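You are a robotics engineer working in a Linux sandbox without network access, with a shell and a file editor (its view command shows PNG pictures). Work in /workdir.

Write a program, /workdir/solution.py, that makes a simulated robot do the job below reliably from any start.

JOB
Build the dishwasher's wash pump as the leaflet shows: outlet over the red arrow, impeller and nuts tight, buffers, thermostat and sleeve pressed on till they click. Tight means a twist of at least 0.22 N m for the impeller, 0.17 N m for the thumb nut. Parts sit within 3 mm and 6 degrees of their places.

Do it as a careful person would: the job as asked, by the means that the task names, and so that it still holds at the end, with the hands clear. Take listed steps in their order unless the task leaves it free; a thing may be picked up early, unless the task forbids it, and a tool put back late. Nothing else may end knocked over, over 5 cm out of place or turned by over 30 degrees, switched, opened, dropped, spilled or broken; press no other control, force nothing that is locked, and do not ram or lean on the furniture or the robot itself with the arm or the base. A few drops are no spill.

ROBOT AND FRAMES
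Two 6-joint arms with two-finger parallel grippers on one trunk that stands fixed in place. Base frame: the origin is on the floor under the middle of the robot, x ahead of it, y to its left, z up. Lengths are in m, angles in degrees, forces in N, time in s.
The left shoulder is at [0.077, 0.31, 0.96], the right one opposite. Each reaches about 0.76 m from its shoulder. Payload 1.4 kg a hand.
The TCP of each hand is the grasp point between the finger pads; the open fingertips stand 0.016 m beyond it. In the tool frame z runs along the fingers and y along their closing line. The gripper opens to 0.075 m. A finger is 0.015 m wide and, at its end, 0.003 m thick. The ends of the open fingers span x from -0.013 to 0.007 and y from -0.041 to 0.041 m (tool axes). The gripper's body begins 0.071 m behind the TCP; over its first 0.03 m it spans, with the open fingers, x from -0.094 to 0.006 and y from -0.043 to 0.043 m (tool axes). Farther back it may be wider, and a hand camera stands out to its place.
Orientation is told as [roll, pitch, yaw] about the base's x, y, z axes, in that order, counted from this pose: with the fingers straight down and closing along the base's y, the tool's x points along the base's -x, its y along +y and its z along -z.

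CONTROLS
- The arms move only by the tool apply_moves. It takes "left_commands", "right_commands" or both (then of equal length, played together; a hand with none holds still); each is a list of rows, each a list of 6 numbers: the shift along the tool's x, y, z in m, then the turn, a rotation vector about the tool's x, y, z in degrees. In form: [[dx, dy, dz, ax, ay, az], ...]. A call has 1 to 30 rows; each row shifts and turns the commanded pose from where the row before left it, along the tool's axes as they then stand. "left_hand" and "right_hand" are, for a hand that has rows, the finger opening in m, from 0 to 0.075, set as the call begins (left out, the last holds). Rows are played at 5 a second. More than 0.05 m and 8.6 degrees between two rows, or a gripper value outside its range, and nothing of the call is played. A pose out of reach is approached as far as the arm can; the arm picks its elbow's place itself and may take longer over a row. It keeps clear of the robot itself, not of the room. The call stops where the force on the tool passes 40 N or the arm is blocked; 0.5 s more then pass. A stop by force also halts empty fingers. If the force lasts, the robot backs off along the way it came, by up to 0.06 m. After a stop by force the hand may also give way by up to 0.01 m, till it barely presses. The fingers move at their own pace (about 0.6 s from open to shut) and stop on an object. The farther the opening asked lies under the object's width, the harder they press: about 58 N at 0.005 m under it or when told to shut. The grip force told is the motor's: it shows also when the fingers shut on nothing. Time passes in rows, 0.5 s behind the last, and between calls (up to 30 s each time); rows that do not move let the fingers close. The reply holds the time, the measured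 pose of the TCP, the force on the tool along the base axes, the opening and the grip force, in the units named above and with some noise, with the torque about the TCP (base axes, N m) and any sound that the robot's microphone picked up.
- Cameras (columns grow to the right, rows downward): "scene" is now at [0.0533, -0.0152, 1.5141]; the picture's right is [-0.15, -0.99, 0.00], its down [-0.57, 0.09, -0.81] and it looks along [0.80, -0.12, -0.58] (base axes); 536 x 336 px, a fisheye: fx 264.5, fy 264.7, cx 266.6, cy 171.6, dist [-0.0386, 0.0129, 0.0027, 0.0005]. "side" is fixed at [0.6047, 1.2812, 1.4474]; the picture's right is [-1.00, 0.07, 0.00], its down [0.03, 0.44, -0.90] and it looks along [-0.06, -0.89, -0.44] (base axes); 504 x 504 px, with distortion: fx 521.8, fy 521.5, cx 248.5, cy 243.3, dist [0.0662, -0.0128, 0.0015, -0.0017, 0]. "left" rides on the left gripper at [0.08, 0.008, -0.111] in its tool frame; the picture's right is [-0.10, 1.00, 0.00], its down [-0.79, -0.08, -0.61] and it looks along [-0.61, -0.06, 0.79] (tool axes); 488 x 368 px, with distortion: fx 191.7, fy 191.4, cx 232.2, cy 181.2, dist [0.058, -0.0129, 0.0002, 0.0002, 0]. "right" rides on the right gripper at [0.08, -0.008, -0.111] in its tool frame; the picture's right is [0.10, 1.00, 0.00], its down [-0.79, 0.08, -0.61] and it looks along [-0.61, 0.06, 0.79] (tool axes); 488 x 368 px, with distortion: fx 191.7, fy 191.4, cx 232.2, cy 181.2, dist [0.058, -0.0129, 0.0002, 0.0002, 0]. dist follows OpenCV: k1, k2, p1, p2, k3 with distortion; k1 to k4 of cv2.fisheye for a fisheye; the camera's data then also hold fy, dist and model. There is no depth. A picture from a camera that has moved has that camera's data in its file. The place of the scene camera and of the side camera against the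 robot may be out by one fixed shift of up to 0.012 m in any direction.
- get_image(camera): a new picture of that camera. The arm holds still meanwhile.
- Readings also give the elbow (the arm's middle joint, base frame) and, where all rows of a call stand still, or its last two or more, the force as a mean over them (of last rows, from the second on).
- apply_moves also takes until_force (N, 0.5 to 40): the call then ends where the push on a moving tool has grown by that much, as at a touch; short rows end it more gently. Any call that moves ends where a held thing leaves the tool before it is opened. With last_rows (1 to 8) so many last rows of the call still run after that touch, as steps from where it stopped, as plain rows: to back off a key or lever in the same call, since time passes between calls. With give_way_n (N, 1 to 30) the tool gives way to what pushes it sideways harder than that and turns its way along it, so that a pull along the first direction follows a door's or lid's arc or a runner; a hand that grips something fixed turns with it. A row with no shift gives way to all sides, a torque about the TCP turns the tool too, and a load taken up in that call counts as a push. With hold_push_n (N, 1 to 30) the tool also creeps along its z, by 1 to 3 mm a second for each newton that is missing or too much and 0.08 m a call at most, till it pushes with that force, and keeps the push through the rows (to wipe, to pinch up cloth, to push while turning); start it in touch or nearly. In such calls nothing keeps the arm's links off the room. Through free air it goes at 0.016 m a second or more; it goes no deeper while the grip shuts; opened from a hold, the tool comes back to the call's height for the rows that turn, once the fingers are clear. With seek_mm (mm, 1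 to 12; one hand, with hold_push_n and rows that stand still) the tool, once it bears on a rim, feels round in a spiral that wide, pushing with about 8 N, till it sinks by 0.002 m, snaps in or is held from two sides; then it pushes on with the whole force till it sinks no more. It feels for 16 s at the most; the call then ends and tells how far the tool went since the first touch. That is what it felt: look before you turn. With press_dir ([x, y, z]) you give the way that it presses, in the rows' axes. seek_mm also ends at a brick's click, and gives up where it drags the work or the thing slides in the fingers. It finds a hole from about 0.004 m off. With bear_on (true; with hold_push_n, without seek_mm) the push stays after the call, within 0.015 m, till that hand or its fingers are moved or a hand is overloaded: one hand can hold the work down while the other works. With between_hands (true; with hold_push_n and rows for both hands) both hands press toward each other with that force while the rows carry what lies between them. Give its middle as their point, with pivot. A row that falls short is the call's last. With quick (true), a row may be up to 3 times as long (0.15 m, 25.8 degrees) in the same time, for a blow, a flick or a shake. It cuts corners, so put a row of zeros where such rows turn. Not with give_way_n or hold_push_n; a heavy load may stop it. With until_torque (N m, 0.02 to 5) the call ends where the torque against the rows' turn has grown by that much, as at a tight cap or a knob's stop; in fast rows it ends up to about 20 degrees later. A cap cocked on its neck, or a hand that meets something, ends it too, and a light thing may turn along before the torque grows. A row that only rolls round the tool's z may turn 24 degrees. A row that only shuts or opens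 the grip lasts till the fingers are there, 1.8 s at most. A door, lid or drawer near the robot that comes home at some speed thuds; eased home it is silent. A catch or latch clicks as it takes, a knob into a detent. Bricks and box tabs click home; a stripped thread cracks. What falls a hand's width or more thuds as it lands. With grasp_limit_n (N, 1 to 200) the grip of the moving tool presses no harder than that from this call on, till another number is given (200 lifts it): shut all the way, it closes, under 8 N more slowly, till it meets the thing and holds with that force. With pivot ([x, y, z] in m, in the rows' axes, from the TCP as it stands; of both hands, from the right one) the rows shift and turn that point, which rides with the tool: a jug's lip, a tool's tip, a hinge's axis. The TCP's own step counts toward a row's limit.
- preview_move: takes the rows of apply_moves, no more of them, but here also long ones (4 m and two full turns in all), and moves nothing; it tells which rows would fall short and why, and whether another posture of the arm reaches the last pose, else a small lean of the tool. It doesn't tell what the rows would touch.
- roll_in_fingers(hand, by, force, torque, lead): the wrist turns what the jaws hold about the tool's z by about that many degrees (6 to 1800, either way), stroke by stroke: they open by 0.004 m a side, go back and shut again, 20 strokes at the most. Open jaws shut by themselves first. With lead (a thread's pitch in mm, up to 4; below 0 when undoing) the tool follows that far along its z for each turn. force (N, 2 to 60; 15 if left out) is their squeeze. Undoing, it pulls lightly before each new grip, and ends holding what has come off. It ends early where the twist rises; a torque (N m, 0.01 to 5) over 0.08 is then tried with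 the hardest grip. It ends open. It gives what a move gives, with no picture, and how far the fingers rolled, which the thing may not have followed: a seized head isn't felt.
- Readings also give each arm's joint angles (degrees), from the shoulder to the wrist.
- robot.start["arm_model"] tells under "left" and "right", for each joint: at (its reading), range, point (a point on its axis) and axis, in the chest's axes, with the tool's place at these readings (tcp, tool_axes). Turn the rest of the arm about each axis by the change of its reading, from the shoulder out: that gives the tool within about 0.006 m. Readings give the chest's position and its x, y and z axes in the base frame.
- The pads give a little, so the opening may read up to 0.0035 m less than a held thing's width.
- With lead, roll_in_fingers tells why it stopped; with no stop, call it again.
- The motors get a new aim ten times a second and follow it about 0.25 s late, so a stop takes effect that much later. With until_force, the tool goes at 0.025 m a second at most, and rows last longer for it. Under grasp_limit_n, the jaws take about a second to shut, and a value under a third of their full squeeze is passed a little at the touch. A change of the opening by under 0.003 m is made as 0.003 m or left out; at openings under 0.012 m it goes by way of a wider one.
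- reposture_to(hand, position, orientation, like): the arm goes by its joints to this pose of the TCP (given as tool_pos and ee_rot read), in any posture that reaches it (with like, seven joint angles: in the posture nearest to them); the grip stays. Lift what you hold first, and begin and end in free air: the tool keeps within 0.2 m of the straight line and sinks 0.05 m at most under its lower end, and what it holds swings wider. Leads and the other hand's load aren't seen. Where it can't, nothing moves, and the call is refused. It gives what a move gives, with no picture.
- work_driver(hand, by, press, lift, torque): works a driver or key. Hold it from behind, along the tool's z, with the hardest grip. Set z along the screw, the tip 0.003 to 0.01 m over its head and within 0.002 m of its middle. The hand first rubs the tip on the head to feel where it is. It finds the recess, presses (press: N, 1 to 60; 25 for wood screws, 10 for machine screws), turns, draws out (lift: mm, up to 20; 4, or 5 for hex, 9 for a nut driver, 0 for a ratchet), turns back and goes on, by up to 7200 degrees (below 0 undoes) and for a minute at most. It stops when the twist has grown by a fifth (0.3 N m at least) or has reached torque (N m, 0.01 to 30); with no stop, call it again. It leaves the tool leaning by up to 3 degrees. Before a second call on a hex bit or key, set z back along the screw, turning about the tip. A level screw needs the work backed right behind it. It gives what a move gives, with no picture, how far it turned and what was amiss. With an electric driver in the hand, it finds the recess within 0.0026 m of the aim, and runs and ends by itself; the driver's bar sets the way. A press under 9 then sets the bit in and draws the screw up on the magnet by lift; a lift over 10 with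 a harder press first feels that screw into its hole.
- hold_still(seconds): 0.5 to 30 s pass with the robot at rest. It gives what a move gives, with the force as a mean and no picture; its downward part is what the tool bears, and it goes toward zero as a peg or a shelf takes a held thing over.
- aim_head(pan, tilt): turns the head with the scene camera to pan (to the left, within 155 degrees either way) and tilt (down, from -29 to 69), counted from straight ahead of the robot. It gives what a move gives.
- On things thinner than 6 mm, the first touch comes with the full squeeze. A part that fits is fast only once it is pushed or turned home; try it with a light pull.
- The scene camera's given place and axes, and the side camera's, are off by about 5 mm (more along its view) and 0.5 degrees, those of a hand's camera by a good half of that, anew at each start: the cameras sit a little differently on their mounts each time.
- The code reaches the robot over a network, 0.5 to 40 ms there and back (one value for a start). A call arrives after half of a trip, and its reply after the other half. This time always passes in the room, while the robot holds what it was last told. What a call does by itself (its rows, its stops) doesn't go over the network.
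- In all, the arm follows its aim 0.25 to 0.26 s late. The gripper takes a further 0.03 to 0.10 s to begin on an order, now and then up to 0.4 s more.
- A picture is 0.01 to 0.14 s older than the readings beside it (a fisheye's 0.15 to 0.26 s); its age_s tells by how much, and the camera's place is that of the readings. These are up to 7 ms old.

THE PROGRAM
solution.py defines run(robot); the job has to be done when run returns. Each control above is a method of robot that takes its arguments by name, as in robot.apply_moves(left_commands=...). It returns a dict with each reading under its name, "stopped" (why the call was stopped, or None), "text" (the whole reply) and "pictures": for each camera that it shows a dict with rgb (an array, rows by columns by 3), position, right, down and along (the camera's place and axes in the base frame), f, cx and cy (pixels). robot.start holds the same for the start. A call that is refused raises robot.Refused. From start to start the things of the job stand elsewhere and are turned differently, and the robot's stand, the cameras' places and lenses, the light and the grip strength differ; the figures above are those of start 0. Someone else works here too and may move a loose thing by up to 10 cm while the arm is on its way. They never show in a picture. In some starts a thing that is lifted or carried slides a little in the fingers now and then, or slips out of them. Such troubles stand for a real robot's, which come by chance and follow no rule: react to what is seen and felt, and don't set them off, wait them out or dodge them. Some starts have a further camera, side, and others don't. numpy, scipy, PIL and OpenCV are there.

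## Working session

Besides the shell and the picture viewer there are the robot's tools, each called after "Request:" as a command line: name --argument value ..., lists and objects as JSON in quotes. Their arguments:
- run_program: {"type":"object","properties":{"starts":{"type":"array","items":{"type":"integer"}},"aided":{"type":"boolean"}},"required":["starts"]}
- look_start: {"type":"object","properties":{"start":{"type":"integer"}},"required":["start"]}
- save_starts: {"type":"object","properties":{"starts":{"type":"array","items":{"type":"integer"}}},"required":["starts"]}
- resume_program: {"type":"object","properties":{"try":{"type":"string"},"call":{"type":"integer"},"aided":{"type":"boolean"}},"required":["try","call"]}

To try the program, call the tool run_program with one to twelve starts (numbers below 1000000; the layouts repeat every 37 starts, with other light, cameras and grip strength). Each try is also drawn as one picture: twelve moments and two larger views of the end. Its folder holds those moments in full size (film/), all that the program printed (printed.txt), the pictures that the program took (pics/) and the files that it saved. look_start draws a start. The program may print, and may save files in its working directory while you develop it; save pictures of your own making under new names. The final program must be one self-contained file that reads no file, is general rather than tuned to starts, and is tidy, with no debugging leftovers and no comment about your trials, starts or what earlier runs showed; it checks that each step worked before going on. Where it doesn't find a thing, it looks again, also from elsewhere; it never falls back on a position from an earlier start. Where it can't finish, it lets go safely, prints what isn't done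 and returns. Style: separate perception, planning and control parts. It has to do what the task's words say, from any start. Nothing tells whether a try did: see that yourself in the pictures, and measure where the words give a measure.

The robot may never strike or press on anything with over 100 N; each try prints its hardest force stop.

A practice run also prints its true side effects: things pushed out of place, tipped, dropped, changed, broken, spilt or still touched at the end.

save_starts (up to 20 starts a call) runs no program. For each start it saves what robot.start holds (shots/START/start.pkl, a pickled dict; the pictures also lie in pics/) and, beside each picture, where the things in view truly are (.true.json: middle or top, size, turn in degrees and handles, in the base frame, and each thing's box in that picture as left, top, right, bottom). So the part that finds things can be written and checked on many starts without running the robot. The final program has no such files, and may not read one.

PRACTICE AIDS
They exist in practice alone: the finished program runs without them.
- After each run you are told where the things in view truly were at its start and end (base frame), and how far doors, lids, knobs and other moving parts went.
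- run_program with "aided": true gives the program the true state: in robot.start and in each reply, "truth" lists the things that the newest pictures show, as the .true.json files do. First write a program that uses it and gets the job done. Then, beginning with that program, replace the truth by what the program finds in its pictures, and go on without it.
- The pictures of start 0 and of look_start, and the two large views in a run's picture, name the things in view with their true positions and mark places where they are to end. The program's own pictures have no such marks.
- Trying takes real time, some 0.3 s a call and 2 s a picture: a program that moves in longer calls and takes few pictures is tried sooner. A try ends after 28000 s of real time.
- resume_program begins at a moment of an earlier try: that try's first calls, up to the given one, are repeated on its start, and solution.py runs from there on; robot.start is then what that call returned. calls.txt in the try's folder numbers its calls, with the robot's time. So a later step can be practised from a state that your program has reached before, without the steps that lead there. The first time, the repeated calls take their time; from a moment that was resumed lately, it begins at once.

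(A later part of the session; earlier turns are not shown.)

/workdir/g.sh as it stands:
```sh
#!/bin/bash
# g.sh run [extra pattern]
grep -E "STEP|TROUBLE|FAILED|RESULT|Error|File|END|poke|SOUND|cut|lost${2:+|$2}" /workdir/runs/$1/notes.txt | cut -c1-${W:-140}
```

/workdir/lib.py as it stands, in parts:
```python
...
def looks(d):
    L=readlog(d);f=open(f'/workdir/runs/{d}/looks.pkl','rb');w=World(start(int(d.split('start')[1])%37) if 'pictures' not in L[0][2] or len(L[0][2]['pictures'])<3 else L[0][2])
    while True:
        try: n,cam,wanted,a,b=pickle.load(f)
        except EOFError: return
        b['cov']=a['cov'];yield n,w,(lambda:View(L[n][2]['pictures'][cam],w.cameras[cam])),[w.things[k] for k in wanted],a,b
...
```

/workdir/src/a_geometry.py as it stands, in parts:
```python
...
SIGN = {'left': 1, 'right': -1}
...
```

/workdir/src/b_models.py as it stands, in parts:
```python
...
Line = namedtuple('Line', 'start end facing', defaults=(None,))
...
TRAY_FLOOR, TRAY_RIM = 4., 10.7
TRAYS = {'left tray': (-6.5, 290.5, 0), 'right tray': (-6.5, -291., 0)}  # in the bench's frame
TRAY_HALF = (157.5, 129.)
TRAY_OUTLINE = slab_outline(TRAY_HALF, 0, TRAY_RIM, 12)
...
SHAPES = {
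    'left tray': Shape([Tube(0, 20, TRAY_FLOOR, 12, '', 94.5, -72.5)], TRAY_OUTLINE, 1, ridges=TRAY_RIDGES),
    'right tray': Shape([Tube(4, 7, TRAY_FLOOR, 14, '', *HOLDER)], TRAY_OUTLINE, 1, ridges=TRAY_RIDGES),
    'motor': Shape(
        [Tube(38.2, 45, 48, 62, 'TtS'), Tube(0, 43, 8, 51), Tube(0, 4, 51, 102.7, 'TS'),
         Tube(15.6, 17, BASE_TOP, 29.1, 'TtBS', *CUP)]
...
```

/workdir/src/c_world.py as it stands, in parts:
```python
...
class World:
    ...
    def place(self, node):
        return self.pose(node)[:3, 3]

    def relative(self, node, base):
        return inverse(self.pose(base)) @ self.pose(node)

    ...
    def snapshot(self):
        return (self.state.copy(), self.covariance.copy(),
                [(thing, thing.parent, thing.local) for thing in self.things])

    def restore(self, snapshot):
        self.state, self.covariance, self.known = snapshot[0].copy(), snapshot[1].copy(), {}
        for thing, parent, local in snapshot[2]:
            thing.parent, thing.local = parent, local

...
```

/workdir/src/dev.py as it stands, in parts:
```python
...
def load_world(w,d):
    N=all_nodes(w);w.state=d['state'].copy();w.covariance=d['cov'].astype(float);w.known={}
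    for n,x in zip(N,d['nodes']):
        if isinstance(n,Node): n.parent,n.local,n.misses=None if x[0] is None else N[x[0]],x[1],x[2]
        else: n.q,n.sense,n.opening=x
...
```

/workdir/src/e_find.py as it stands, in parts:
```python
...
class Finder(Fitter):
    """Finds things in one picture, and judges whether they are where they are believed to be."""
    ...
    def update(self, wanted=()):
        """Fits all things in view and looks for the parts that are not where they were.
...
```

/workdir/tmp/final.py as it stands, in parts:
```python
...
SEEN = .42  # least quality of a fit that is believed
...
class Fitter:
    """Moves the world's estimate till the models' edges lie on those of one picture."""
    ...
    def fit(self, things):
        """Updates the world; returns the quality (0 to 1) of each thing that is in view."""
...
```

```bash
cd /workdir && cp -r src src_old9 && export OMP_NUM_THREADS=1 OPENBLAS_NUM_THREADS=1 && sed -n '/^class Finder/,/def find(/p' src/e_find.py && W=170 ./g.sh 029_start149 'TROUBLE|plan nut|examined' | head -50
```

```text
class Finder(Fitter):
    """Finds things in one picture, and judges whether they are where they are believed to be."""

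    RANGE = 480.

    def pixels_of(self, points):
        return self.view.project(transform(inverse(self.world.pose(self.view.camera)), points))

    def colour_match(self, thing):
        """How well the picture has the thing's colours where they should show. A gripper close
        over it casts a shade."""
        world, view, matches = self.world, self.view, []
        there, eye = world.pose(thing), world.place(view.camera)
        reach = min(norm(world.place(hand) - transform(there, thing.shape.middle)) for hand in world.hands.values())
        shade = np.clip((90 - reach) / 60, 0, 1.1)
        for patch in paint_of(thing.name, there):
            points = transform(there, ring(patch.radius, patch.height))
            pixels = self.pixels_of(points)
            shown = view.contains(pixels) & ~self.hidden(points, eye, thing)
            if is_lying(there):
                shown[np.argsort(norm(points - eye))[4:]] = False
            if shown.sum() > 2:
                matches.append(likeness(view.read(view.tones, pixels[shown][None]), patch, shade).mean())
        return np.mean(matches) if matches else 1.

    def share_in_view(self, thing):
        world = self.world
        cloud = thing.shape.cloud[::len(thing.shape.cloud) // 60 + 1]
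        points, eye = transform(world.pose(thing), cloud), world.place(self.view.camera)
        seen = transform(inverse(world.pose(self.view.camera)), points)
        return np.mean(self.view.contains(self.view.project(seen)) & (seen[:, 2] > .45 * norm(seen))
                       & (norm(seen) < self.RANGE) & ~self.hidden(points, eye, thing))

    def merit(self, thing):
        """Fits a thing with all that rides on it; how believable the result is, from 0 to 1."""
        quality = self.fit(self.world.family(thing)).get(thing, 0)
        return quality * (.4 + .6 * self.colour_match(thing))

    def best_fit(self, thing, guesses, deviation):
        """Tries poses in the room for a thing; the best merit with its pose. Changes nothing."""
        world, before, results = self.world, self.world.snapshot(), [(0, None)]
        for guess in guesses:
            world.lay(thing, guess, deviation)
            merit = self.merit(thing) * min(1, self.share_in_view(thing) + .35)
            results.append((merit, world.pose(thing)))
            world.restore(before)
        return max(results, key=lambda result: result[0])

    def vacant(self, places, radius, fallen):
        """At which places could a part of this radius lie, among the things that have been found?
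        Only one that has fallen gets into a ring or onto the motor's base."""
        world = self.world
        if fallen:
            points = np.concatenate([transform(world.pose(thing), thing.shape.cloud) for thing in world.found()
                                     if thing not in world.trays and not isinstance(thing.parent, Hand)])
            points = points[points[:, 2] > world.support_height(points) + 1]
            return cKDTree(points[:, :2]).query(places[:, :2])[0] > 4
        result = world.motor_margin(places) < 0
        for other in world.parts:
            if other.parent is world.bench:
                apart = norm((places - transform(world.pose(other), other.shape.middle))[:, :2])
                result &= apart > .8 * (min(radius, 46) + min(other.shape.radius, 46))
        return result

    def free_spots(self, fallen, cell=2.5):
        """Vacant places on the bench and the trays that are in the picture and near enough."""
        world = self.world
        grid = np.stack(np.meshgrid(np.arange(TABLE_FRONT, LEAFLET_FOOT - 12, cell),
                                    np.arange(-TABLE_SIDE, TABLE_SIDE, cell), 0), -1).reshape(-1, 3)
        spots = transform(world.pose(world.bench), grid)
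        seen = transform(inverse(world.pose(self.view.camera)), spots)
        spots = spots[(norm(seen) < self.RANGE) & (seen[:, 2] > .45 * norm(seen))]
        spots = spots[self.view.contains(self.pixels_of(spots))]
        spots = spots[self.vacant(spots, 0, fallen)]
        spots[:, 2] = world.support_height(spots)
        return spots

    def likely_spots(self, name, rest, spots, count):
        """The spots where a part's colour and the edge of its rim show best."""
        view, patch = self.view, paint_of(name, rest)[0]
        likeness = cv2.dilate(view.likeness(patch), np.ones((2, 2), np.uint8))
        if is_level(rest):
            points = spots[:, None] + transform(rest, ring(patch.radius, patch.height))
        elif is_lying(rest):
            points = spots[:, None] + transform(rest, Z * patch.height) + ring(2.5, .7 * patch.radius)
        else:
            points = spots[:, None] + transform(rest, Z * patch.height) + ring(.8 * patch.radius, 0)
        colour = np.zeros(0)
        for batch in np.array_split(points, len(points) // 30000 + 1):
            colour = np.r_[colour, view.read(likeness, self.pixels_of(batch)).mean(axis=1)]
        chosen = np.argsort(-colour)[:20000]
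        chosen = chosen[colour[chosen] > .35]
        spots, score = spots[chosen], colour[chosen]
        if len(spots) and is_level(rest):
            faces = [(t.bottom if is_tipped(rest) else t.top, t) for t in SHAPES[name].tubes]
            height, tube = min(faces, key=lambda face: abs(face[0] - patch.height)
                               + 9 * (not face[1].inner <= patch.radius <= face[1].outer))
            rim = self.pixels_of(spots[:, None] + transform(rest, ring(tube.outer, height, 24)))
            along = np.roll(rim, 1, axis=1) - np.roll(rim, -1, axis=1)
            score = score * view.edge_score(rim, along[..., ::-1] * (1, -1), 1) / 24
        best = []
        while len(best) < count and len(spots) and score.max() > .17:
            best.append(spots[score.argmax()])
            apart = norm(spots - best[-1]) > 12
            spots, score = spots[apart], score[apart]
        return best

    def likely_turns(self, thing, poses):
        """Of poses that differ by a turn, the few that agree best with the picture."""
        world, before, scores = self.world, self.world.snapshot(), []
        for guess in poses if len(poses) > 2 else ():
            world.lay(thing, guess, np.zeros(6))
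            lines = self.linearise(self.sample([thing]), world.state)
            scores.append(self.colour_match(thing) * sum(
                self.view.edge_score(pixels[None], normals, 2)[0] / len(pixels)
                for pixels, normals, *_ in lines))
        world.restore(before)
        return [poses[k] for k in np.argsort(scores)[-2 - len(poses) // 8:]] or poses

    def on_rim(self, thing, place):
        """Could a part at this place be lying partly on a tray's rim?"""
        return abs(self.world.tray_margin(place) - 1.5) < thing.shape.radius + 1.5

    def candidates(self, thing, spots):
        count = 3 + 3 * PARTS.count(thing.name) + 3 * thing.fallen
        for poses in resting_ways(thing.name, thing.fallen):
            for spot in self.likely_spots(thing.name, poses[0], spots, count):
                guesses = self.likely_turns(thing, [pose(spot) @ rest for rest in poses])
                deviation = spread(3, .3, .3, 8 * (len(poses) > 1))
                merit, there = self.best_fit(thing, guesses, deviation)
                if thing.shape.radius < 25 and self.on_rim(thing, spot):
                    tilted, other = self.best_fit(thing, [raised(g, 3) for g in guesses],
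                                                  deviation + spread(1, 3, 15, 0))
                    if tilted > merit + .05:
                        merit, there, deviation = tilted - .05, other, deviation + spread(1, 3, 10, 0)
                if merit > least_merit(thing) and all(norm(spot - mirage) > 12 for mirage in thing.mirages):
                    yield merit, thing.name, there, deviation

    def find(self, things):
  30   49.5 STEP 0 buffer 103.75 17.28
  64   85.2 SOUND heard snap
  72   90.8 RESULT buffer merit 0.53 [ 0.35 -0.17 -0.2 ] [-1.35  1.02 -0.01] z 8.10 
  72   90.8 STEP 1 buffer 193.97 22.30
 107  136.1 SOUND heard snap
 116  141.8 RESULT buffer merit 0.59 [ 0.74 -1.24  1.92] [5.23 2.72 0.09] z 10.22 
 116  141.8 STEP 2 capacitor 305.82 29.44
 157  190.7 RESULT capacitor merit 0.59 [-0.56 -0.59  1.56] [-0.14  0.15  0.  ] z 9.86 
 157  190.7 STEP 3 slinger 396.92 35.49
 209  245.3 RESULT slinger merit 0.65 [-0.    0.07 -0.76] [ 0.61  0.69 -0.  ] z 51.24 
 209  245.3 STEP 4 seal plate 520.04 41.14
 255  293.8 RESULT seal plate merit 0.67 [-0.6  -0.45  0.64] [ 0.16 -0.04  0.18] z 62.64 
 255  293.8 STEP 5 seal seat 629.41 46.90
 296  333.3 RESULT seal seat merit 0.57 [ 0.68 -0.24  0.64] [-1.02  0.65 -0.01] z 67.14 
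 296  333.3 STEP 6 spring seal 716.49 53.09
 347  383.9 RESULT spring seal merit 0.62 [-0.05 -0.3   1.53] [-5.72  1.02 -0.11] z 80.03 
 347  383.9 STEP 7 impeller 853.36 59.94
 410  476.4 RESULT impeller merit 0.66 [ 0.13 -0.23  0.41] [ 0.11 -0.25 -0.  ] z 92.91 
 410  476.4 STEP 8 gasket 1159.15 70.10
 445  510.5 RESULT gasket merit 0.70 [-0.34 -0.39  6.97] [-0.84  0.89  0.  ] z 74.05 
 445  510.5 poke gasket left lean 14.79
 473  536.6 RESULT gasket merit 0.61 [-0.47 -0.17  4.87] [3.08 0.79 0.03] z 71.97 
 473  536.6 poke gasket right lean 16.00
 500  568.3 RESULT gasket merit 0.51 [-0.41  0.02  2.31] [-1.23 -0.24  0.01] z 69.45 
 500  568.3 STEP 9 heater tube 1409.08 86.43
 546  615.8 RESULT heater tube merit 0.68 [-0.12 -0.24 -0.15] [-0.23  1.11 -0.  ] z 67.00 
 546  615.8 STEP 10 guide ring 1523.88 92.87
 589  656.1 RESULT guide ring merit 0.59 [-0.16  0.52 -0.3 ] [ 0.29 -0.65  0.  ] z 89.44 
 589  656.1 STEP 11 housing 1629.37 100.39
 631  702.3 RESULT housing merit 0.50 [-0.57  0.53  1.73] [ 0.44  0.73 -0.1 ] z 72.24 
 631  702.3 STEP 12 nut 1776.70 106.52
 631  702.3 plan nut right 17.14 motor lean 15.00
 633  707.5 lost nut 0.05
 638  716.7 examined nut [[  -0.03    0.01    1.  ]
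 638  716.7 plan nut right 17.47 motor lean 15.00
 730  866.0 RESULT nut merit 0.65 [ 0.17  0.22 -0.05] [-2.77 -1.32 -0.04] z 117.95 
 730  866.0 STEP 13 nut 2518.34 120.51
 730  866.0 plan nut right 18.40 motor lean 15.00
 811 1002.9 RESULT nut merit 0.67 [-0.35 -0.11  1.18] [-2.47  1.95  0.04] z 119.18 
 811 1002.9 STEP 14 nut 3192.44 131.22
 811 1002.9 TROUBLE no hand can bring the nut to its place
 819 1020.1 examined nut [[   0.05   -0.02    1.  ]
 819 1020.1 plan nut right 10.77 motor lean 29.00
 826 1027.5 TROUBLE the fingers do not get to the nut
 835 1041.5 examined nut [[   0.02   -0.03    1.  ]
 835 1041.5 plan nut right 9.21 motor lean 36.00
 836 1045.2 cut None [('right hand out of reach, approached as far as the arm can', "row 8 (row 8: the arm would meet the robot's body; short by 0.001 m and 5.0 degrees)"
 837 1045.9 TROUBLE a move fell short
 843 1051.7 plan nut right 9.21 motor lean 36.00
 857 1070.0 TROUBLE the fingers did not close on the nut
```

```bash
cd /workdir && sed -n '/^class Obstacles/,/^class Planner/p' src/f_plan.py; sed -n '/def tool_score/,/def picking/p' src/f_plan.py; sed -n '/^def rescue_grips/,/^def /p' src/f_plan.py; grep -n "fell short" -B12 -A8 src/g_control.py
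```

```text
class Obstacles:
    """The things on the bench as a cloud of points, with the table and the leaflet."""

    def __init__(self, world, ignore=(), floor=0.):
        self.world, self.floor = world, floor  # floor: a layer over the table that is kept out of
        self.points = np.concatenate([NO_POINTS] + [
            transform(world.pose(thing), thing.shape.cloud) for thing in world.found()
            if thing not in ignore and not isinstance(thing.parent, Hand)])

    def gap(self, tool, pieces, load=NO_POINTS, fingertips=0.):
        """The least distance to anything from hulls and a load's points that ride with the tool.
        The fingertips may come nearer to the table by the given length."""
        world, load = self.world, transform(tool, load)
        corners = np.concatenate([transform(tool @ inverse(shift), hull.corners)
                                  for hull, shift in pieces] + [load])
        above = corners[:, 2] - world.support_height(corners) - self.floor
        above[norm(transform(inverse(tool), corners)[:, ::2] - PINCH[::2]) < 12] += fingertips
        x, y, z = transform(inverse(world.pose(world.bench)), corners).T
        leaflet = np.max([LEAFLET_FOOT + .15 * z - x, abs(y) - LEAFLET_SIDE, z - LEAFLET_TOP], axis=0)
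        near = self.points[np.all((self.points > corners.min(axis=0) - 30)
                                  & (self.points < corners.max(axis=0) + 30), axis=1)]
        gap = min(above.min(), leaflet.min(), 30, cloud_gap(near, tool, pieces))
        if len(load) and len(near):
            gap = min(gap, cKDTree(near).query(load, distance_upper_bound=30)[0].min() - 2)
        return gap

    def closing_gap(self, tool, hold):
        """The least distance of the fingers from anything else while they close on a part."""
        return min(self.gap(raised(tool, 2), gripper_pieces(opening_for(hold, room)), fingertips=8.5)
                   for room in (0, 3, 6))


def cloud_gap(points, tool, pieces):
    local = transform(inverse(tool), points)
    return min(hull.distance(transform(shift, local)).min(initial=99) for hull, shift in pieces)


class Planner:
    def tool_score(self, side, tool, opening, obstacles, rise, push=0.):
        """How good a pose is to work and push in and to rise from; None if it can't be taken."""
        margin = self.margin(side, [tool, raised(tool, rise)])
        if push and margin >= LEAST_MARGIN:
            margin = min(margin, body_gap(side, pushing_aim(side, self.world.joints_for(side, tool)[0], push)) + 4)
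        if margin < LEAST_MARGIN:
            return None
        pieces = gripper_pieces(opening)
        room = min(obstacles.gap(raised(tool, 2.5), pieces, fingertips=8),
                   obstacles.gap(raised(tool, 20), pieces))
        if room < LEAST_GAP:
            return None
        return 3 * np.log(min(room, 10)) + 1.5 * np.log(min(margin, 25))

    def strain(self, side, tool):
        """How far an arm is from its middle posture, and from the lean and the short reach at
        which it is stiffest."""
        return (.8 * abs(self.world.joints_for(side, tool)[0][4:]).sum() + 5 * abs(tilt_of(-tool) - LEANS[0])
                + (norm((tool[:3, 3] - shoulder(side))[:2]) / 330) ** 2)

    def picking(self, side, name, grip, there, obstacles):
def rescue_grips(name, there):
    """Tool poses in the frame of a hemmed-in part that are good only for moving it elsewhere:
    higher than usual, leaning backward, or by the two ends of one that lies on its side."""
    for lean, higher in itertools.product(np.arange(-28, 43, 14) * DEG, (0, 2, 4)):
        if is_lying(there):
            middle = transform(there, SHAPES[name].middle) + Z * (higher - 5.2 + 5 * abs(np.sin(lean)))
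            for way, beside in itertools.product((90 * DEG, -90 * DEG), (-3, 0, 3)):
                tips = pose(middle, hand_axes(bearing(there[:, 2]) + way, lean)) @ pose(X * beside)
                yield (way, lean, higher), inverse(there) @ tips @ pose(-PINCH)
        elif not is_tipped(there) and (SHAPES[name].radius < 30 or not higher):
            for heading in HEADINGS:
                yield (lean, higher), raised(grip_on(name, heading, lean, HOLDS[name].aside), higher)


def releases(name, grip, opening, tilts):
88-            commands = {side + '_commands': (own + [[0.] * 6] * (length - len(own)))
89-                        [first:first + ROWS_PER_CALL] for side, own in rows.items()}
90-            try:
91-                reply = self.take(self.robot.apply_moves(**commands, **options))
92-            except self.robot.Refused as refusal:
93-                reply = {'stopped': str(refusal)}
94-            if reply['stopped'] or any('out of reach' in key for key in reply):
95-                note('cut', reply['stopped'], [(k, v) for k, v in reply.items() if 'reach' in k])
96-                for side in aims:
97-                    self.arms[side].aim = self.arms[side].q
98-                    self.settle_aim(side)
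99-                if not reply['stopped']:
100:                    raise Crowded('a move fell short')
101-                raise (Slipped if 'left the tool' in reply['stopped'] else Trouble)(reply['stopped'])
102-
103-    def glide(self, paths, free=True, opening=None, **options):
104-        """Moves along joint paths; `free` says that nothing can be in the way."""
105-        plans = {side: self.arms[side].aims_along(path) for side, path in paths.items()}
106-        if opening is not None:
107-            options.update({side + '_hand': opening / 1000 for side in paths})
108-        self.play({side: aims for side, (aims, _) in plans.items()}, **options)
```

```bash
cd /workdir && export OMP_NUM_THREADS=1 OPENBLAS_NUM_THREADS=1 && sed -n '/    def find(self, things)/,$p' src/e_find.py; grep -n "def tray_margin" -A12 src/c_world.py; grep -n "def support_height" -A10 src/c_world.py
```

```text
    def find(self, things):
        """Looks for these lost parts; each place goes to the kind that explains it best."""
        world, things = self.world, sorted(things, key=lambda thing: not thing.fallen)
        kinds = {thing.name: thing for thing in reversed(things)}
        spots = {fallen: self.free_spots(fallen) for fallen in {thing.fallen for thing in things}}
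        found = [candidate for thing in kinds.values() if len(spots[thing.fallen])
                 for candidate in self.candidates(thing, spots[thing.fallen])]
        for _, name, there, deviation in sorted(found, key=lambda candidate: -candidate[0]):
            thing = next((t for t in things if t.name == name and t.parent is None), None)
            if thing and self.vacant(transform(there, [thing.shape.middle]), thing.shape.radius, thing.fallen)[0]:
                before = world.snapshot()
                world.lay(thing, there, deviation)
                if self.merit(thing) * min(1, self.share_in_view(thing) + .35) < least_merit(thing) - .03:
                    world.restore(before)
                else:
                    thing.votes = 0.
                    self.check_turn(thing)

    def outlet_score(self, housing):
        """How well the edges of the socket and the outlet show, which tell the lugs apart."""
        for samples in self.sample([housing]):
            pixels, normals, *_ = self.linearise([samples], self.world.state)[0]
            points, along = samples.points, transform(inverse(OUTLET), samples.points)
            telling = (((norm(points[:, :2] - SOCKET) < 8) & (points[:, 2] > 47))
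                       | ((norm(along[:, :2]) < 14) & (along[:, 2] > 47)))
            return np.sum(self.view.nearest_edges(pixels, normals, 1.2)[1][telling] - .3) / 20
        return 0.

    def check_turn(self, thing, closely=True):
        """Weighs the turns in which a thing has nearly the same outline, and takes the likeliest."""
        world, local, before = self.world, thing.local, self.world.snapshot()
        if thing.name == 'housing':
            turns, score = [turned(Z * k * 120 * DEG) for k in range(3)], self.outlet_score
        elif thing.name == 'thermostat' and is_lying(local) and closely:
            body = pose(Z * PAINT[thing.name][0].height)
            turns, score = [pose(), body @ turned(local[2, :3] * np.pi) @ inverse(body)], self.merit
        else:
            return
        scores = []
        for turn in turns:
            thing.local, world.known = local @ turn, {}
            world.loosen(thing, spread(1, 0, 0, 3))
            scores.append(score(thing))
            world.restore(before)
        nearness = min(200 / norm(world.relative(thing, self.view.camera)[:3, 3]), 1.3) ** 2
        votes = .85 * thing.votes + nearness * (np.array(scores) - np.mean(scores))
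        if closely or votes.argmax(): note('turns', thing.name, np.array(scores), votes)
        thing.votes, thing.local = np.roll(votes, -votes.argmax()), local @ turns[votes.argmax()]
        world.known = {}

    def find_motor(self):
        """Looks for the motor all over the mat."""
        world, self.RANGE = self.world, np.inf
        for turn in bearing(world.motor.local[:, 0]) + np.array([0, 18, -18, 36, -36, 54, -54, 72, -72, 90, -90]) * DEG:
            guesses = [world.pose(world.bench) @ pose((x, y, 0), rotation(Z * turn))
                       for x in range(-150, 91, 30) for y in range(-90, 91, 30)]
            merit, there = self.best_fit(world.motor, guesses, spread(12, .05, .02, 5))
            note('motor', merit)
            if merit > SEEN:
                world.lay(world.motor, there, spread(5, .05, .02, 2))
                self.fit(world.family(world.motor))
                return True
        return False

    def find_on_seat(self, thing, seat):
        """Looks for a lost part along the way down its seat. True if it is there."""
        world, deviation = self.world, spread(1, 2.5, 2, 1)
        guesses = [raised(world.pose(seat.base) @ seat.local, height) for height in np.arange(0, seat.gate, 5)]
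        merit, there = self.best_fit(thing, guesses, deviation)
        note('on seat', thing.name, merit)
        if merit > SEEN:
            world.put(thing, seat.base, inverse(world.pose(seat.base)) @ there, deviation)
        return merit > SEEN

    def ways_to_lie(self, thing, present, deviation):
        """One pose for each way in which a fallen part may lie at its present place."""
        middle = transform(present, thing.shape.middle)
        if abs(rest_tilt(thing.name, tilt_of(present)) - tilt_of(present)) > 10 * DEG:
            yield present
        for poses in resting_ways(thing.name, fallen=True):
            guesses = self.likely_turns(thing, [self.world.set_over(thing, rest, middle) for rest in poses])
            there = self.best_fit(thing, guesses, deviation)[1]
            if there is not None:
                centre = pose(transform(there, thing.shape.middle))
                for turn in range(0, 360, 360 if is_level(there) else 180 if is_lying(there) else 60):
                    yield centre @ turned(Z * turn * DEG) @ inverse(centre) @ there

    def weigh_rests(self, thing, rivals):
        """Takes the likeliest way in which a fallen part lies, by this picture and by earlier ones.
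        The rivals, which are handed on from one picture to the next, are summed merits with poses."""
        world, deviation = self.world, spread(3, .4, 1, 6)
        present, thing.parent, world.known = world.pose(thing), None, {}
        self.update()
        rivals = rivals or [(0, there) for there in self.ways_to_lie(thing, present, deviation)] or [(0, present)]
        fits = [self.best_fit(thing, [there], deviation) for _, there in rivals]
        rivals = sorted(((score + merit, there if fitted is None else fitted)
                         for (score, there), (merit, fitted) in zip(rivals, fits)), key=lambda rival: -rival[0])
        note('rests', thing.name, [(round(score, 2), round(tilt_of(there) / DEG), round(bearing(there[:, 2]) / DEG)) for score, there in rivals])
        world.lay(thing, rivals[0][1], deviation)
        self.merit(thing)
        return rivals

    def refit(self, thing, merit):
        """Lets a thing that may have been nudged or have slipped settle anew, if that fits better."""
        world, before = self.world, self.world.snapshot()
        if thing.parent is world.bench:
            world.loosen(thing, spread(7, .2, .1, 3 if thing.shape.radius > 40 else 12))
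        elif isinstance(thing.parent, Hand):
            sight = thing.local[:3, 3] - world.cameras[thing.parent.side].local[:3, 3]
            depth = 5 * (thing.parent is not self.view.camera.parent)
            world.loosen(thing, SLIDE * 4, 5 * DEG, depth * sight / norm(sight))
        else:
            world.loosen(thing, spread(1.5, 3, 4, 1))
        better = self.merit(thing)
        if better > max(merit + .08, SEEN):
            note('refit', thing.name, merit, better, difference(thing.local, dict((t, l) for t, _, l in before[2])[thing]) / np.repeat([1, DEG], 3))
            return better
        world.restore(before)
        return merit

    def update(self, wanted=()):
        """Fits all things in view and looks for the parts that are not where they were.
        Returns the merit of each thing that shows well enough to be judged."""
        world, camera = self.world, self.view.camera
        hand = camera.parent
        if isinstance(hand, Hand) and hand.opening > FULL_OPENING - .5:
            self.fit([hand.fingers])
        shown = [sample.thing for sample in self.sample(world.found())]
        doubts = {thing: world.doubt(thing, camera) for thing in shown}
        resting = [thing for thing in shown if not isinstance(thing.parent, Hand)]
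        surest = min((doubts[thing] for thing in resting), default=0)
        anchors = [thing for thing in resting if doubts[thing] < 1.5 * surest + .7]
        quality = self.fit(anchors)
        for thing in sorted(set(shown) - set(anchors), key=doubts.get):
            quality.update(self.fit([thing]))
        merits = {}
        for thing in quality:
            if self.share_in_view(thing) > (.3 if thing in wanted else .7):
                merits[thing] = quality[thing] * (.4 + .6 * self.colour_match(thing))
                if thing in wanted or merits[thing] < SEEN and thing.parent is world.bench:
                    merits[thing] = self.refit(thing, merits[thing])
                if thing.parent is world.bench or thing in wanted and not isinstance(thing.parent, Hand):
                    self.check_turn(thing, thing in wanted)
        for thing in world.parts:
            if thing.parent is world.bench and thing in merits:
                thing.misses = thing.misses + 1 if merits[thing] < GONE else 0
                if thing.misses > (thing not in wanted):
                    note('lost', thing.name, merits[thing])
                    thing.parent, thing.misses, thing.strayed = None, 0, True
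                    self.find([thing])
        return merits


232:    def tray_margin(self, points):
233-        """How far points lie inside the outline of the nearest tray."""
234-        inside = [TRAY_HALF - abs(transform(inverse(self.pose(tray)), points)[..., :2])
235-                  for tray in self.trays]
236-        return np.min(inside, axis=-1).max(axis=0)
237-
238-    def motor_margin(self, points):
239-        """How far points lie inside the outline of the motor's base."""
240-        return np.min(BASE_HALF - abs(transform(inverse(self.pose(self.motor)), points)[..., :2]), axis=-1)
241-
242-    def support_height(self, points):
243-        return TABLE_HEIGHT + np.where(self.motor_margin(points) > 0, BASE_TOP,
244-                                       TRAY_FLOOR * (self.tray_margin(points) > 0))
242:    def support_height(self, points):
243-        return TABLE_HEIGHT + np.where(self.motor_margin(points) > 0, BASE_TOP,
244-                                       TRAY_FLOOR * (self.tray_margin(points) > 0))
245-
246-    def set_over(self, thing, there, place):
247-        """A pose shifted so that a part rests on what lies under a place, with its middle over it."""
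248-        there = grounded(thing.name, there)
249-        shift = (place - transform(there, thing.shape.middle)) * (1, 1, 0)
250-        return pose(shift + Z * self.support_height(place)) @ there
251-
252-
```

```bash
cd /workdir && export OMP_NUM_THREADS=1 OPENBLAS_NUM_THREADS=1 && cat > tmp/tray1.py <<'E'
import sys;sys.path.insert(0,'/workdir')
from lib import *
import lib
lib.note=lambda *a,**k:None
old=list(TRAY_OUTLINE)
def outline(kind):
    L=[]
    for outward, along in ((X, Y), (-X, Y), (Y, X), (-Y, X)):
        middle, reach = outward * (*TRAY_HALF, 0), along * (*TRAY_HALF, 0) - along * 12
        L.append(Line(middle-reach,middle+reach,outward))
        L.append(Line(middle-reach+Z*TRAY_RIM,middle+reach+Z*TRAY_RIM,-outward if kind==0 else None))
        if kind==2:
            m=middle-outward*4
            L.append(Line(m-reach+Z*TRAY_RIM,m+reach+Z*TRAY_RIM,outward))
    return L
d=sys.argv[1];lo,hi=int(sys.argv[2]),int(sys.argv[3])
for k,w,v,wanted,a,b in looks(d):
    if k<lo: continue
    if k>hi: break
    V=v();row=f'{k} {V.camera.name[0]} '
    if V.camera.name not in SIGN: continue
    for kind in (0,1,2):
        for n in TRAYS: SHAPES[n].lines=outline(kind)
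        load_world(w,a)
        tray=w.trays[1]
        nut=min([p for p in w.parts if p.name=='nut' and p.parent is w.bench] or [tray],key=lambda p:w.place(p)[0])
        before=tray.local[:2,3].copy()
        m=Finder(w,V).update([t for t in wanted if t.parent is not None])
        q=Fitter(w,V); s=w.snapshot(); qq=q.fit([tray]).get(tray,0); w.restore(s)
        row+=f'| q{qq:.2f} m{m.get(tray,0):.2f} d{tray.local[:2,3]-before} nut {w.relative(nut,tray)[0,3] if nut.parent else 0:.1f} '
    print(row)
E
python tmp/tray1.py 029_start149 1 30; python tmp/tray1.py 029_start149 631 645;  python tmp/tray1.py 029_start149 730 870
```

```text
8 l | q0.75 m0.00 d[ 0.22 -0.95] nut 0.0 | q0.73 m0.00 d[ 0.55 -0.84] nut 0.0 | q0.55 m0.00 d[ 0.64 -0.77] nut 0.0 
9 r | q0.83 m0.81 d[-0.51 -0.94] nut 0.0 | q0.83 m0.82 d[-0.64 -0.88] nut 0.0 | q0.61 m0.58 d[-0.34 -1.08] nut 0.0 
11 r | q0.70 m0.00 d[ 0.14 -0.06] nut -174.2 | q0.61 m0.00 d[ 0.14 -0.01] nut -174.2 | q0.43 m0.00 d[0.13 0.06] nut -174.2 
13 r | q0.00 m0.00 d[0.02 0.  ] nut -174.2 | q0.67 m0.00 d[0.02 0.02] nut -174.2 | q0.54 m0.00 d[0.02 0.02] nut -174.2 
30 r | q0.00 m0.00 d[0.04 0.05] nut -174.2 | q0.00 m0.00 d[0.05 0.06] nut -174.2 | q0.00 m0.00 d[0.05 0.06] nut -174.2 
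631 r | q0.59 m0.00 d[0. 0.] nut -174.3 | q0.55 m0.00 d[0. 0.] nut -174.3 | q0.41 m0.00 d[0. 0.] nut -174.3 
633 r | q0.83 m0.00 d[-0.   -0.02] nut -174.3 | q0.83 m0.00 d[-0.   -0.01] nut -174.3 | q0.71 m0.00 d[-0.01 -0.02] nut -174.3 
634 r | q0.84 m0.00 d[ 0.   -0.01] nut -174.3 | q0.82 m0.00 d[-0.   -0.01] nut -174.3 | q0.69 m0.00 d[-0.   -0.02] nut -174.3 
636 r | q0.69 m0.00 d[ 0.   -0.02] nut -174.2 | q0.71 m0.00 d[ 0.   -0.02] nut -174.2 | q0.62 m0.00 d[ 0.   -0.02] nut -174.2 
638 r | q0.82 m0.00 d[-0.   -0.01] nut -174.2 | q0.83 m0.00 d[-0.   -0.01] nut -174.2 | q0.84 m0.00 d[-0.01 -0.  ] nut -174.2 
640 r | q0.78 m0.00 d[ 0.01 -0.04] nut -174.2 | q0.78 m0.00 d[ 0.01 -0.04] nut -174.2 | q0.78 m0.00 d[ 0.01 -0.04] nut -174.2 
642 r | q0.82 m0.00 d[ 0.   -0.02] nut -174.2 | q0.82 m0.00 d[ 0.   -0.02] nut -174.2 | q0.80 m0.00 d[-0.   -0.02] nut -174.2 
730 r | q0.00 m0.00 d[0. 0.] nut -174.2 | q0.00 m0.00 d[0. 0.] nut -174.2 | q0.00 m0.00 d[0. 0.] nut -174.2 
732 r | q0.71 m0.00 d[ 0.02 -0.  ] nut -174.3 | q0.68 m0.00 d[ 0. -0.] nut -174.3 | q0.56 m0.00 d[ 0. -0.] nut -174.3 
734 r | q0.67 m0.00 d[0. 0.] nut -174.3 | q0.70 m0.00 d[-0. -0.] nut -174.3 | q0.57 m0.00 d[-0.  0.] nut -174.3 
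740 r | q0.65 m0.00 d[ 0.01 -0.  ] nut -174.3 | q0.66 m0.00 d[ 0. -0.] nut -174.3 | q0.56 m0.00 d[ 0. -0.] nut -174.3 
742 l | q0.76 m0.00 d[-0.  0.] nut -174.3 | q0.79 m0.00 d[-0.  0.] nut -174.3 | q0.70 m0.00 d[-0.  0.] nut -174.3 
743 r | q0.00 m0.00 d[-0. -0.] nut -174.3 | q0.00 m0.00 d[-0. -0.] nut -174.3 | q0.00 m0.00 d[-0. -0.] nut -174.3 
745 l | q0.79 m0.00 d[-0.  0.] nut -174.3 | q0.82 m0.00 d[-0.  0.] nut -174.3 | q0.72 m0.00 d[-0.  0.] nut -174.3 
746 r | q0.00 m0.00 d[0. 0.] nut -174.3 | q0.00 m0.00 d[0. 0.] nut -174.3 | q0.00 m0.00 d[0. 0.] nut -174.3 
751 l | q0.78 m0.00 d[-0.  0.] nut -174.3 | q0.81 m0.00 d[-0.  0.] nut -174.3 | q0.71 m0.00 d[-0.  0.] nut -174.3 
752 r | q0.00 m0.00 d[-0.  0.] nut -174.3 | q0.00 m0.00 d[-0.  0.] nut -174.3 | q0.00 m0.00 d[-0.  0.] nut -174.3 
762 r | q0.83 m0.00 d[0. 0.] nut -174.3 | q0.82 m0.00 d[0. 0.] nut -174.3 | q0.62 m0.00 d[0. 0.] nut -174.3 
772 r | q0.88 m0.00 d[0. 0.] nut -174.3 | q0.82 m0.00 d[0. 0.] nut -174.3 | q0.62 m0.00 d[0. 0.] nut -174.3 
782 r | q0.88 m0.00 d[ 0. -0.] nut -174.3 | q0.82 m0.00 d[ 0. -0.] nut -174.3 | q0.61 m0.00 d[ 0. -0.] nut -174.3 
792 r | q0.85 m0.00 d[0. 0.] nut -174.3 | q0.81 m0.00 d[ 0. -0.] nut -174.3 | q0.62 m0.00 d[ 0. -0.] nut -174.3 
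807 l | q0.84 m0.00 d[-0.  0.] nut -174.3 | q0.84 m0.00 d[-0.  0.] nut -174.3 | q0.77 m0.00 d[-0.  0.] nut -174.3 
808 r | q0.00 m0.00 d[-0. -0.] nut -174.3 | q0.00 m0.00 d[-0. -0.] nut -174.3 | q0.00 m0.00 d[-0.  0.] nut -174.3 
810 l | q0.83 m0.00 d[-0.  0.] nut -174.3 | q0.84 m0.00 d[-0.  0.] nut -174.3 | q0.77 m0.00 d[-0.  0.] nut -174.3 
811 r | q0.00 m0.00 d[-0. -0.] nut -174.3 | q0.00 m0.00 d[ 0. -0.] nut -174.3 | q0.00 m0.00 d[ 0. -0.] nut -174.3 
817 r | q0.64 m0.00 d[ 0.03 -0.  ] nut 0.0 | q0.54 m0.00 d[ 0.01 -0.01] nut 0.0 | q0.45 m0.00 d[ 0.01 -0.01] nut 0.0 
819 r | q0.79 m0.73 d[4.87 1.08] nut 0.0 | q0.68 m0.66 d[-0.73  0.92] nut 0.0 | q0.57 m0.56 d[-5.63  1.15] nut 0.0 
821 r | q0.52 m0.00 d[ 0.45 -0.11] nut -180.3 | q0.37 m0.00 d[0.04 0.09] nut -179.9 | q0.24 m0.00 d[-0.06 -0.02] nut -179.9 
823 r | q0.64 m0.00 d[-0.09  0.04] nut -180.3 | q0.47 m0.00 d[-0.09  0.04] nut -180.3 | q0.37 m0.00 d[-0.07  0.03] nut -180.4 
833 r | q0.68 m0.00 d[-0.55 -0.29] nut 0.0 | q0.50 m0.00 d[-0.51 -0.27] nut 0.0 | q0.40 m0.00 d[-0.41 -0.2 ] nut 0.0 
835 r | q0.71 m0.67 d[0.08 0.06] nut 0.0 | q0.54 m0.52 d[0.13 0.  ] nut 0.0 | q0.46 m0.44 d[ 0.16 -0.04] nut 0.0 
845 r | q0.87 m0.00 d[-0.21 -0.1 ] nut -179.4 | q0.66 m0.00 d[-0.22 -0.1 ] nut -179.4 | q0.53 m0.00 d[-0.2  -0.09] nut -179.4 
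847 r | q0.58 m0.00 d[-0.09 -0.05] nut -179.4 | q0.45 m0.00 d[-0.08 -0.03] nut -179.4 | q0.37 m0.00 d[-0.05 -0.02] nut -179.5 
864 r | q0.49 m0.00 d[-0.16 -0.06] nut 0.0 | q0.39 m0.00 d[-0.07 -0.02] nut 0.0 | q0.26 m0.00 d[0. 0.] nut 0.0 
866 r | q0.45 m0.44 d[-0.01 -0.04] nut 0.0 | q0.70 m0.69 d[-8.94 -0.18] nut 0.0 | q0.51 m0.51 d[-15.37  -0.78] nut 0.0 
868 r | q0.51 m0.00 d[ 0.   -0.01] nut -180.1 | q0.41 m0.00 d[ 0.   -0.02] nut -180.1 | q0.36 m0.00 d[-0.02 -0.  ] nut -180.0 
870 r | q0.60 m0.00 d[-0.01  0.02] nut -180.1 | q0.46 m0.00 d[-0.01  0.01] nut -180.1 | q0.36 m0.00 d[-0.01  0.  ] nut -180.1 
```

```bash
cd /workdir && export OMP_NUM_THREADS=1 OPENBLAS_NUM_THREADS=1 && cat > tmp/tray2.py <<'E'
import sys;sys.path.insert(0,'/workdir')
from lib import *
def outline(kind):
    L=[]
    for outward, along in ((X, Y), (-X, Y), (Y, X), (-Y, X)):
        middle, reach = outward * (*TRAY_HALF, 0), along * (*TRAY_HALF, 0) - along * 12
        L.append(Line(middle-reach,middle+reach,outward))
        L.append(Line(middle-reach+Z*TRAY_RIM,middle+reach+Z*TRAY_RIM,-outward if kind==0 else None))
    return L
for d in sys.argv[1:]:
  Q=[];big=[]
  for k,w,v,wanted,a,b in looks(d):
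    load_world(w,a)
    cam=None
    V=None
    if k%3 and k>30: continue
    V=v()
    if V.camera.name not in SIGN: continue
    q=[];s=w.snapshot()
    for kind in (0,1):
        for n in TRAYS: SHAPES[n].lines=outline(kind)
        w.restore(s)
        r=Fitter(w,V).fit(w.trays);q.append([r.get(t,np.nan) for t in w.trays])
    Q+=list(np.array(q).T)
  Q=np.array(Q);Q=Q[~np.isnan(Q).any(axis=1)]
  print(d,len(Q),'mean',Q.mean(axis=0),'p10',np.percentile(Q,10,axis=0),'<SEEN',(Q<.42).sum(axis=0),flush=True)
E
(python tmp/tray2.py 029_start148 029_start152 029_start159 & python tmp/tray2.py 029_start164 029_start183 029_start179; wait); grep -a "refit .* tray" runs/029_*/notes.txt | cut -c1-150 | head -40
```

```text
029_start164 164 mean [0.72 0.65] p10 [0.57 0.5 ] <SEEN [8 8]
029_start148 159 mean [0.69 0.68] p10 [0.5  0.52] <SEEN [9 3]
029_start183 133 mean [0.66 0.64] p10 [0.45 0.43] <SEEN [10 12]
029_start152 145 mean [0.73 0.73] p10 [0.56 0.6 ] <SEEN [3 1]
029_start159 168 mean [0.73 0.7 ] p10 [0.56 0.55] <SEEN [2 4]
029_start179 184 mean [0.71 0.68] p10 [0.51 0.5 ] <SEEN [6 7]
runs/029_start148/notes.txt: 174  256.9 refit left tray 0.35 0.71 [ 5.83  6.48  0.05 -0.01  0.05  0.16]
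runs/029_start148/notes.txt: 181  270.8 refit left tray 0.20 0.82 [-3.69 -7.59  0.3   0.03  0.16 -0.34]
runs/029_start149/notes.txt: 819 1020.1 refit right tray 0.37 0.73 [ 4.89  1.05 -0.24 -0.08 -0.01  0.21]
runs/029_start149/notes.txt: 908 1142.6 refit right tray 0.36 0.83 [-2.96  0.99 -0.05 -0.02 -0.06  2.15]
runs/029_start153/notes.txt: 360  457.6 refit left tray 0.34 0.69 [-5.06 -1.96  0.15  0.04 -0.07 -0.11]
runs/029_start153/notes.txt: 696  907.9 refit left tray 0.37 0.68 [ 2.33 -0.36  0.13  0.22 -0.09  0.66]
runs/029_start153/notes.txt: 768 1004.1 refit left tray 0.25 0.60 [ 6.47 -7.37 -0.17 -0.12  0.09  1.84]
runs/029_start153/notes.txt: 928 1255.5 refit left tray 0.25 0.78 [-13.01  -4.62   0.18   0.01  -0.02  -0.11]
runs/029_start155/notes.txt: 458  526.7 refit left tray 0.34 0.68 [ 1.24 -0.24  0.07  0.06  0.15  0.08]
runs/029_start155/notes.txt: 878 1078.3 refit right tray 0.40 0.83 [ 1.51 -1.26 -0.13  0.08  0.05  0.33]
runs/029_start161/notes.txt: 209  238.0 refit left tray 0.27 0.82 [ 3.85 -1.59  0.23  0.03  0.04 -0.14]
```

```bash
cd /workdir && W=210 ./g.sh 029_start149 'TROUBLE|plan nut|examined|cut|lost|survey' | sed -n '44,120p'; grep -n "def body_gap" -B3 -A22 src/*.py; grep -n "def disbelieve" -A10 src/c_world.py; grep -n "def margin" -A12 src/f_plan.py
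```

```text
 819 1020.1 plan nut right 10.77 motor lean 29.00
 826 1027.5 TROUBLE the fingers do not get to the nut
 835 1041.5 examined nut [[   0.02   -0.03    1.  ]
 835 1041.5 plan nut right 9.21 motor lean 36.00
 836 1045.2 cut None [('right hand out of reach, approached as far as the arm can', "row 8 (row 8: the arm would meet the robot's body; short by 0.001 m and 5.0 degrees)")]
 837 1045.9 TROUBLE a move fell short
 843 1051.7 plan nut right 9.21 motor lean 36.00
 857 1070.0 TROUBLE the fingers did not close on the nut
 866 1083.2 examined nut [[   0.05   -0.01    1.  ]
 866 1083.2 plan nut right 5.64 motor lean 22.00
 873 1090.5 TROUBLE the fingers do not get to the nut
 882 1104.4 examined nut [[   0.01   -0.04    1.  ]
 882 1104.4 plan nut right 1.49 motor lean 42.00
 883 1108.4 cut None [('right hand out of reach, approached as far as the arm can', "row 10 (row 10: the arm would meet the robot's body; short by 0.001 m and 7.0 degrees)")]
 884 1109.2 TROUBLE a move fell short
 890 1114.7 plan nut right 1.58 motor lean 42.00
 899 1129.4 TROUBLE the fingers did not close on the nut
 908 1142.6 examined nut [[   0.03   -0.03    1.  ]
 908 1142.6 plan nut right -1.46 motor lean 29.00
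 917 1151.1 TROUBLE the fingers do not get to the nut
 922 1157.9 TROUBLE the nut is not where it seemed to be
 929 1164.9 survey missing ['nut']
 932 1181.7 survey missing []
 942 1215.5 examined nut None 
 942 1215.5 TROUBLE the nut is not where it seemed to be
 950 1229.8 survey missing []
 954 1243.5 examined nut None 
 954 1243.5 TROUBLE the nut is not where it seemed to be
 961 1251.3 survey missing []
 965 1270.9 examined nut [[   0.02   -0.02    1.  ]
 965 1270.9 plan nut right -10.00 motor lean 36.00
 974 1279.8 TROUBLE the fingers do not get to the nut
 983 1294.0 examined nut [[   0.03   -0.03    1.  ]
 983 1294.0 plan nut right -13.74 motor lean 29.00
 991 1302.2 TROUBLE the fingers do not get to the nut
1000 1316.4 examined nut [[   0.01   -0.04    1.  ]
1000 1316.4 plan nut right -22.24 motor lean 36.00
1008 1324.3 TROUBLE the fingers do not get to the nut
1017 1338.6 examined nut [[   0.03   -0.01    1.  ]
1017 1338.6 plan nut right -27.66 motor lean 36.00
1026 1347.1 TROUBLE the fingers do not get to the nut
1035 1361.3 examined nut [[   0.04   -0.03    1.  ]
1035 1361.3 plan nut right -33.61 motor lean 36.00
1043 1369.5 TROUBLE the fingers do not get to the nut
1048 1376.5 TROUBLE the nut is not where it seemed to be
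1055 1383.0 survey missing []
1058 1396.3 cut None [('right hand out of reach, approached as far as the arm can', "row 13 (row 13: the arm would meet the robot's body; short by 0.004 m and 7.0 degrees)")]
1059 1397.1 TROUBLE a move fell short
1068 1414.5 cut None [('right hand out of reach, approached as far as the arm can', "row 12 (row 12: the arm would meet the robot's body; short by 0.004 m and 6.0 degrees)")]
1069 1415.2 TROUBLE a move fell short
1078 1430.0 cut None [('right hand out of reach, approached as far as the arm can', "row 12 (row 12: the arm would meet the robot's body; short by 0.003 m and 5.0 degrees)")]
1079 1430.7 TROUBLE a move fell short
1079 1430.7 FAILED 14 a move fell short
  File "solution.py", line 3241, in run
  File "solution.py", line 3134, in carry_out
1083 1436.3 END 3788.11 232.00
src/f_plan.py-156-    return np.min(norm(balls[:, None, :3] - others[:, :3]) - balls[:, 3:] - others[:, 3])
src/f_plan.py-157-
src/f_plan.py-158-
src/f_plan.py:159:def body_gap(side, q):
src/f_plan.py-160-    """How far a forearm and its hand stay clear of the robot's trunk and deck."""
src/f_plan.py-161-    balls = arm_balls(side, q, 50)[8:]
src/f_plan.py-162-    nearest = np.clip(balls[:, :3], DECK.corners.min(axis=0), DECK.corners.max(axis=0))
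src/f_plan.py-163-    return min(gap_between(balls, TRUNK) + 8, np.min(norm(balls[:, :3] - nearest) - balls[:, 3]) - 2)
src/f_plan.py-164-
src/f_plan.py-165-
src/f_plan.py-166-def pushing_aim(side, q, push):
src/f_plan.py-167-    """The aim of an arm that pushes down with so many newtons; it, too, must be a free pose."""
src/f_plan.py-168-    return q + lead_for(side, q, -Z * push, PINCH)
src/f_plan.py-169-
src/f_plan.py-170-
src/f_plan.py-171-class Obstacles:
src/f_plan.py-172-    """The things on the bench as a cloud of points, with the table and the leaflet."""
src/f_plan.py-173-
src/f_plan.py-174-    def __init__(self, world, ignore=(), floor=0.):
src/f_plan.py-175-        self.world, self.floor = world, floor  # floor: a layer over the table that is kept out of
src/f_plan.py-176-        self.points = np.concatenate([NO_POINTS] + [
src/f_plan.py-177-            transform(world.pose(thing), thing.shape.cloud) for thing in world.found()
src/f_plan.py-178-            if thing not in ignore and not isinstance(thing.parent, Hand)])
src/f_plan.py-179-
src/f_plan.py-180-    def gap(self, tool, pieces, load=NO_POINTS, fingertips=0.):
src/f_plan.py-181-        """The least distance to anything from hulls and a load's points that ride with the tool.
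143:    def disbelieve(self, thing):
144-        """What was taken for a thing is something else, or is of no use where it lies."""
145-        middle = transform(self.pose(thing), thing.shape.middle)
146-        thing.mirages.append(np.r_[middle[:2], self.support_height(middle)])
147-        thing.letdowns = 0
148-        self.lose(thing)
149-
150-    def snapshot(self):
151-        return (self.state.copy(), self.covariance.copy(),
152-                [(thing, thing.parent, thing.local) for thing in self.things])
153-
222:    def margin(self, side, tools):
223-        """How far the poses lie within the arm's reach and clear of the robot's body."""
224-        least = np.inf
225-        for tool in tools:
226-            q, margin = self.world.joints_for(side, tool)
227-            least = min(least, margin)
228-            if least < LEAST_MARGIN:
229-                break
230-            least = min(least, body_gap(side, q))
231-        return least
232-
233-    def tool_score(self, side, tool, opening, obstacles, rise, push=0.):
234-        """How good a pose is to work and push in and to rise from; None if it can't be taken."""
```

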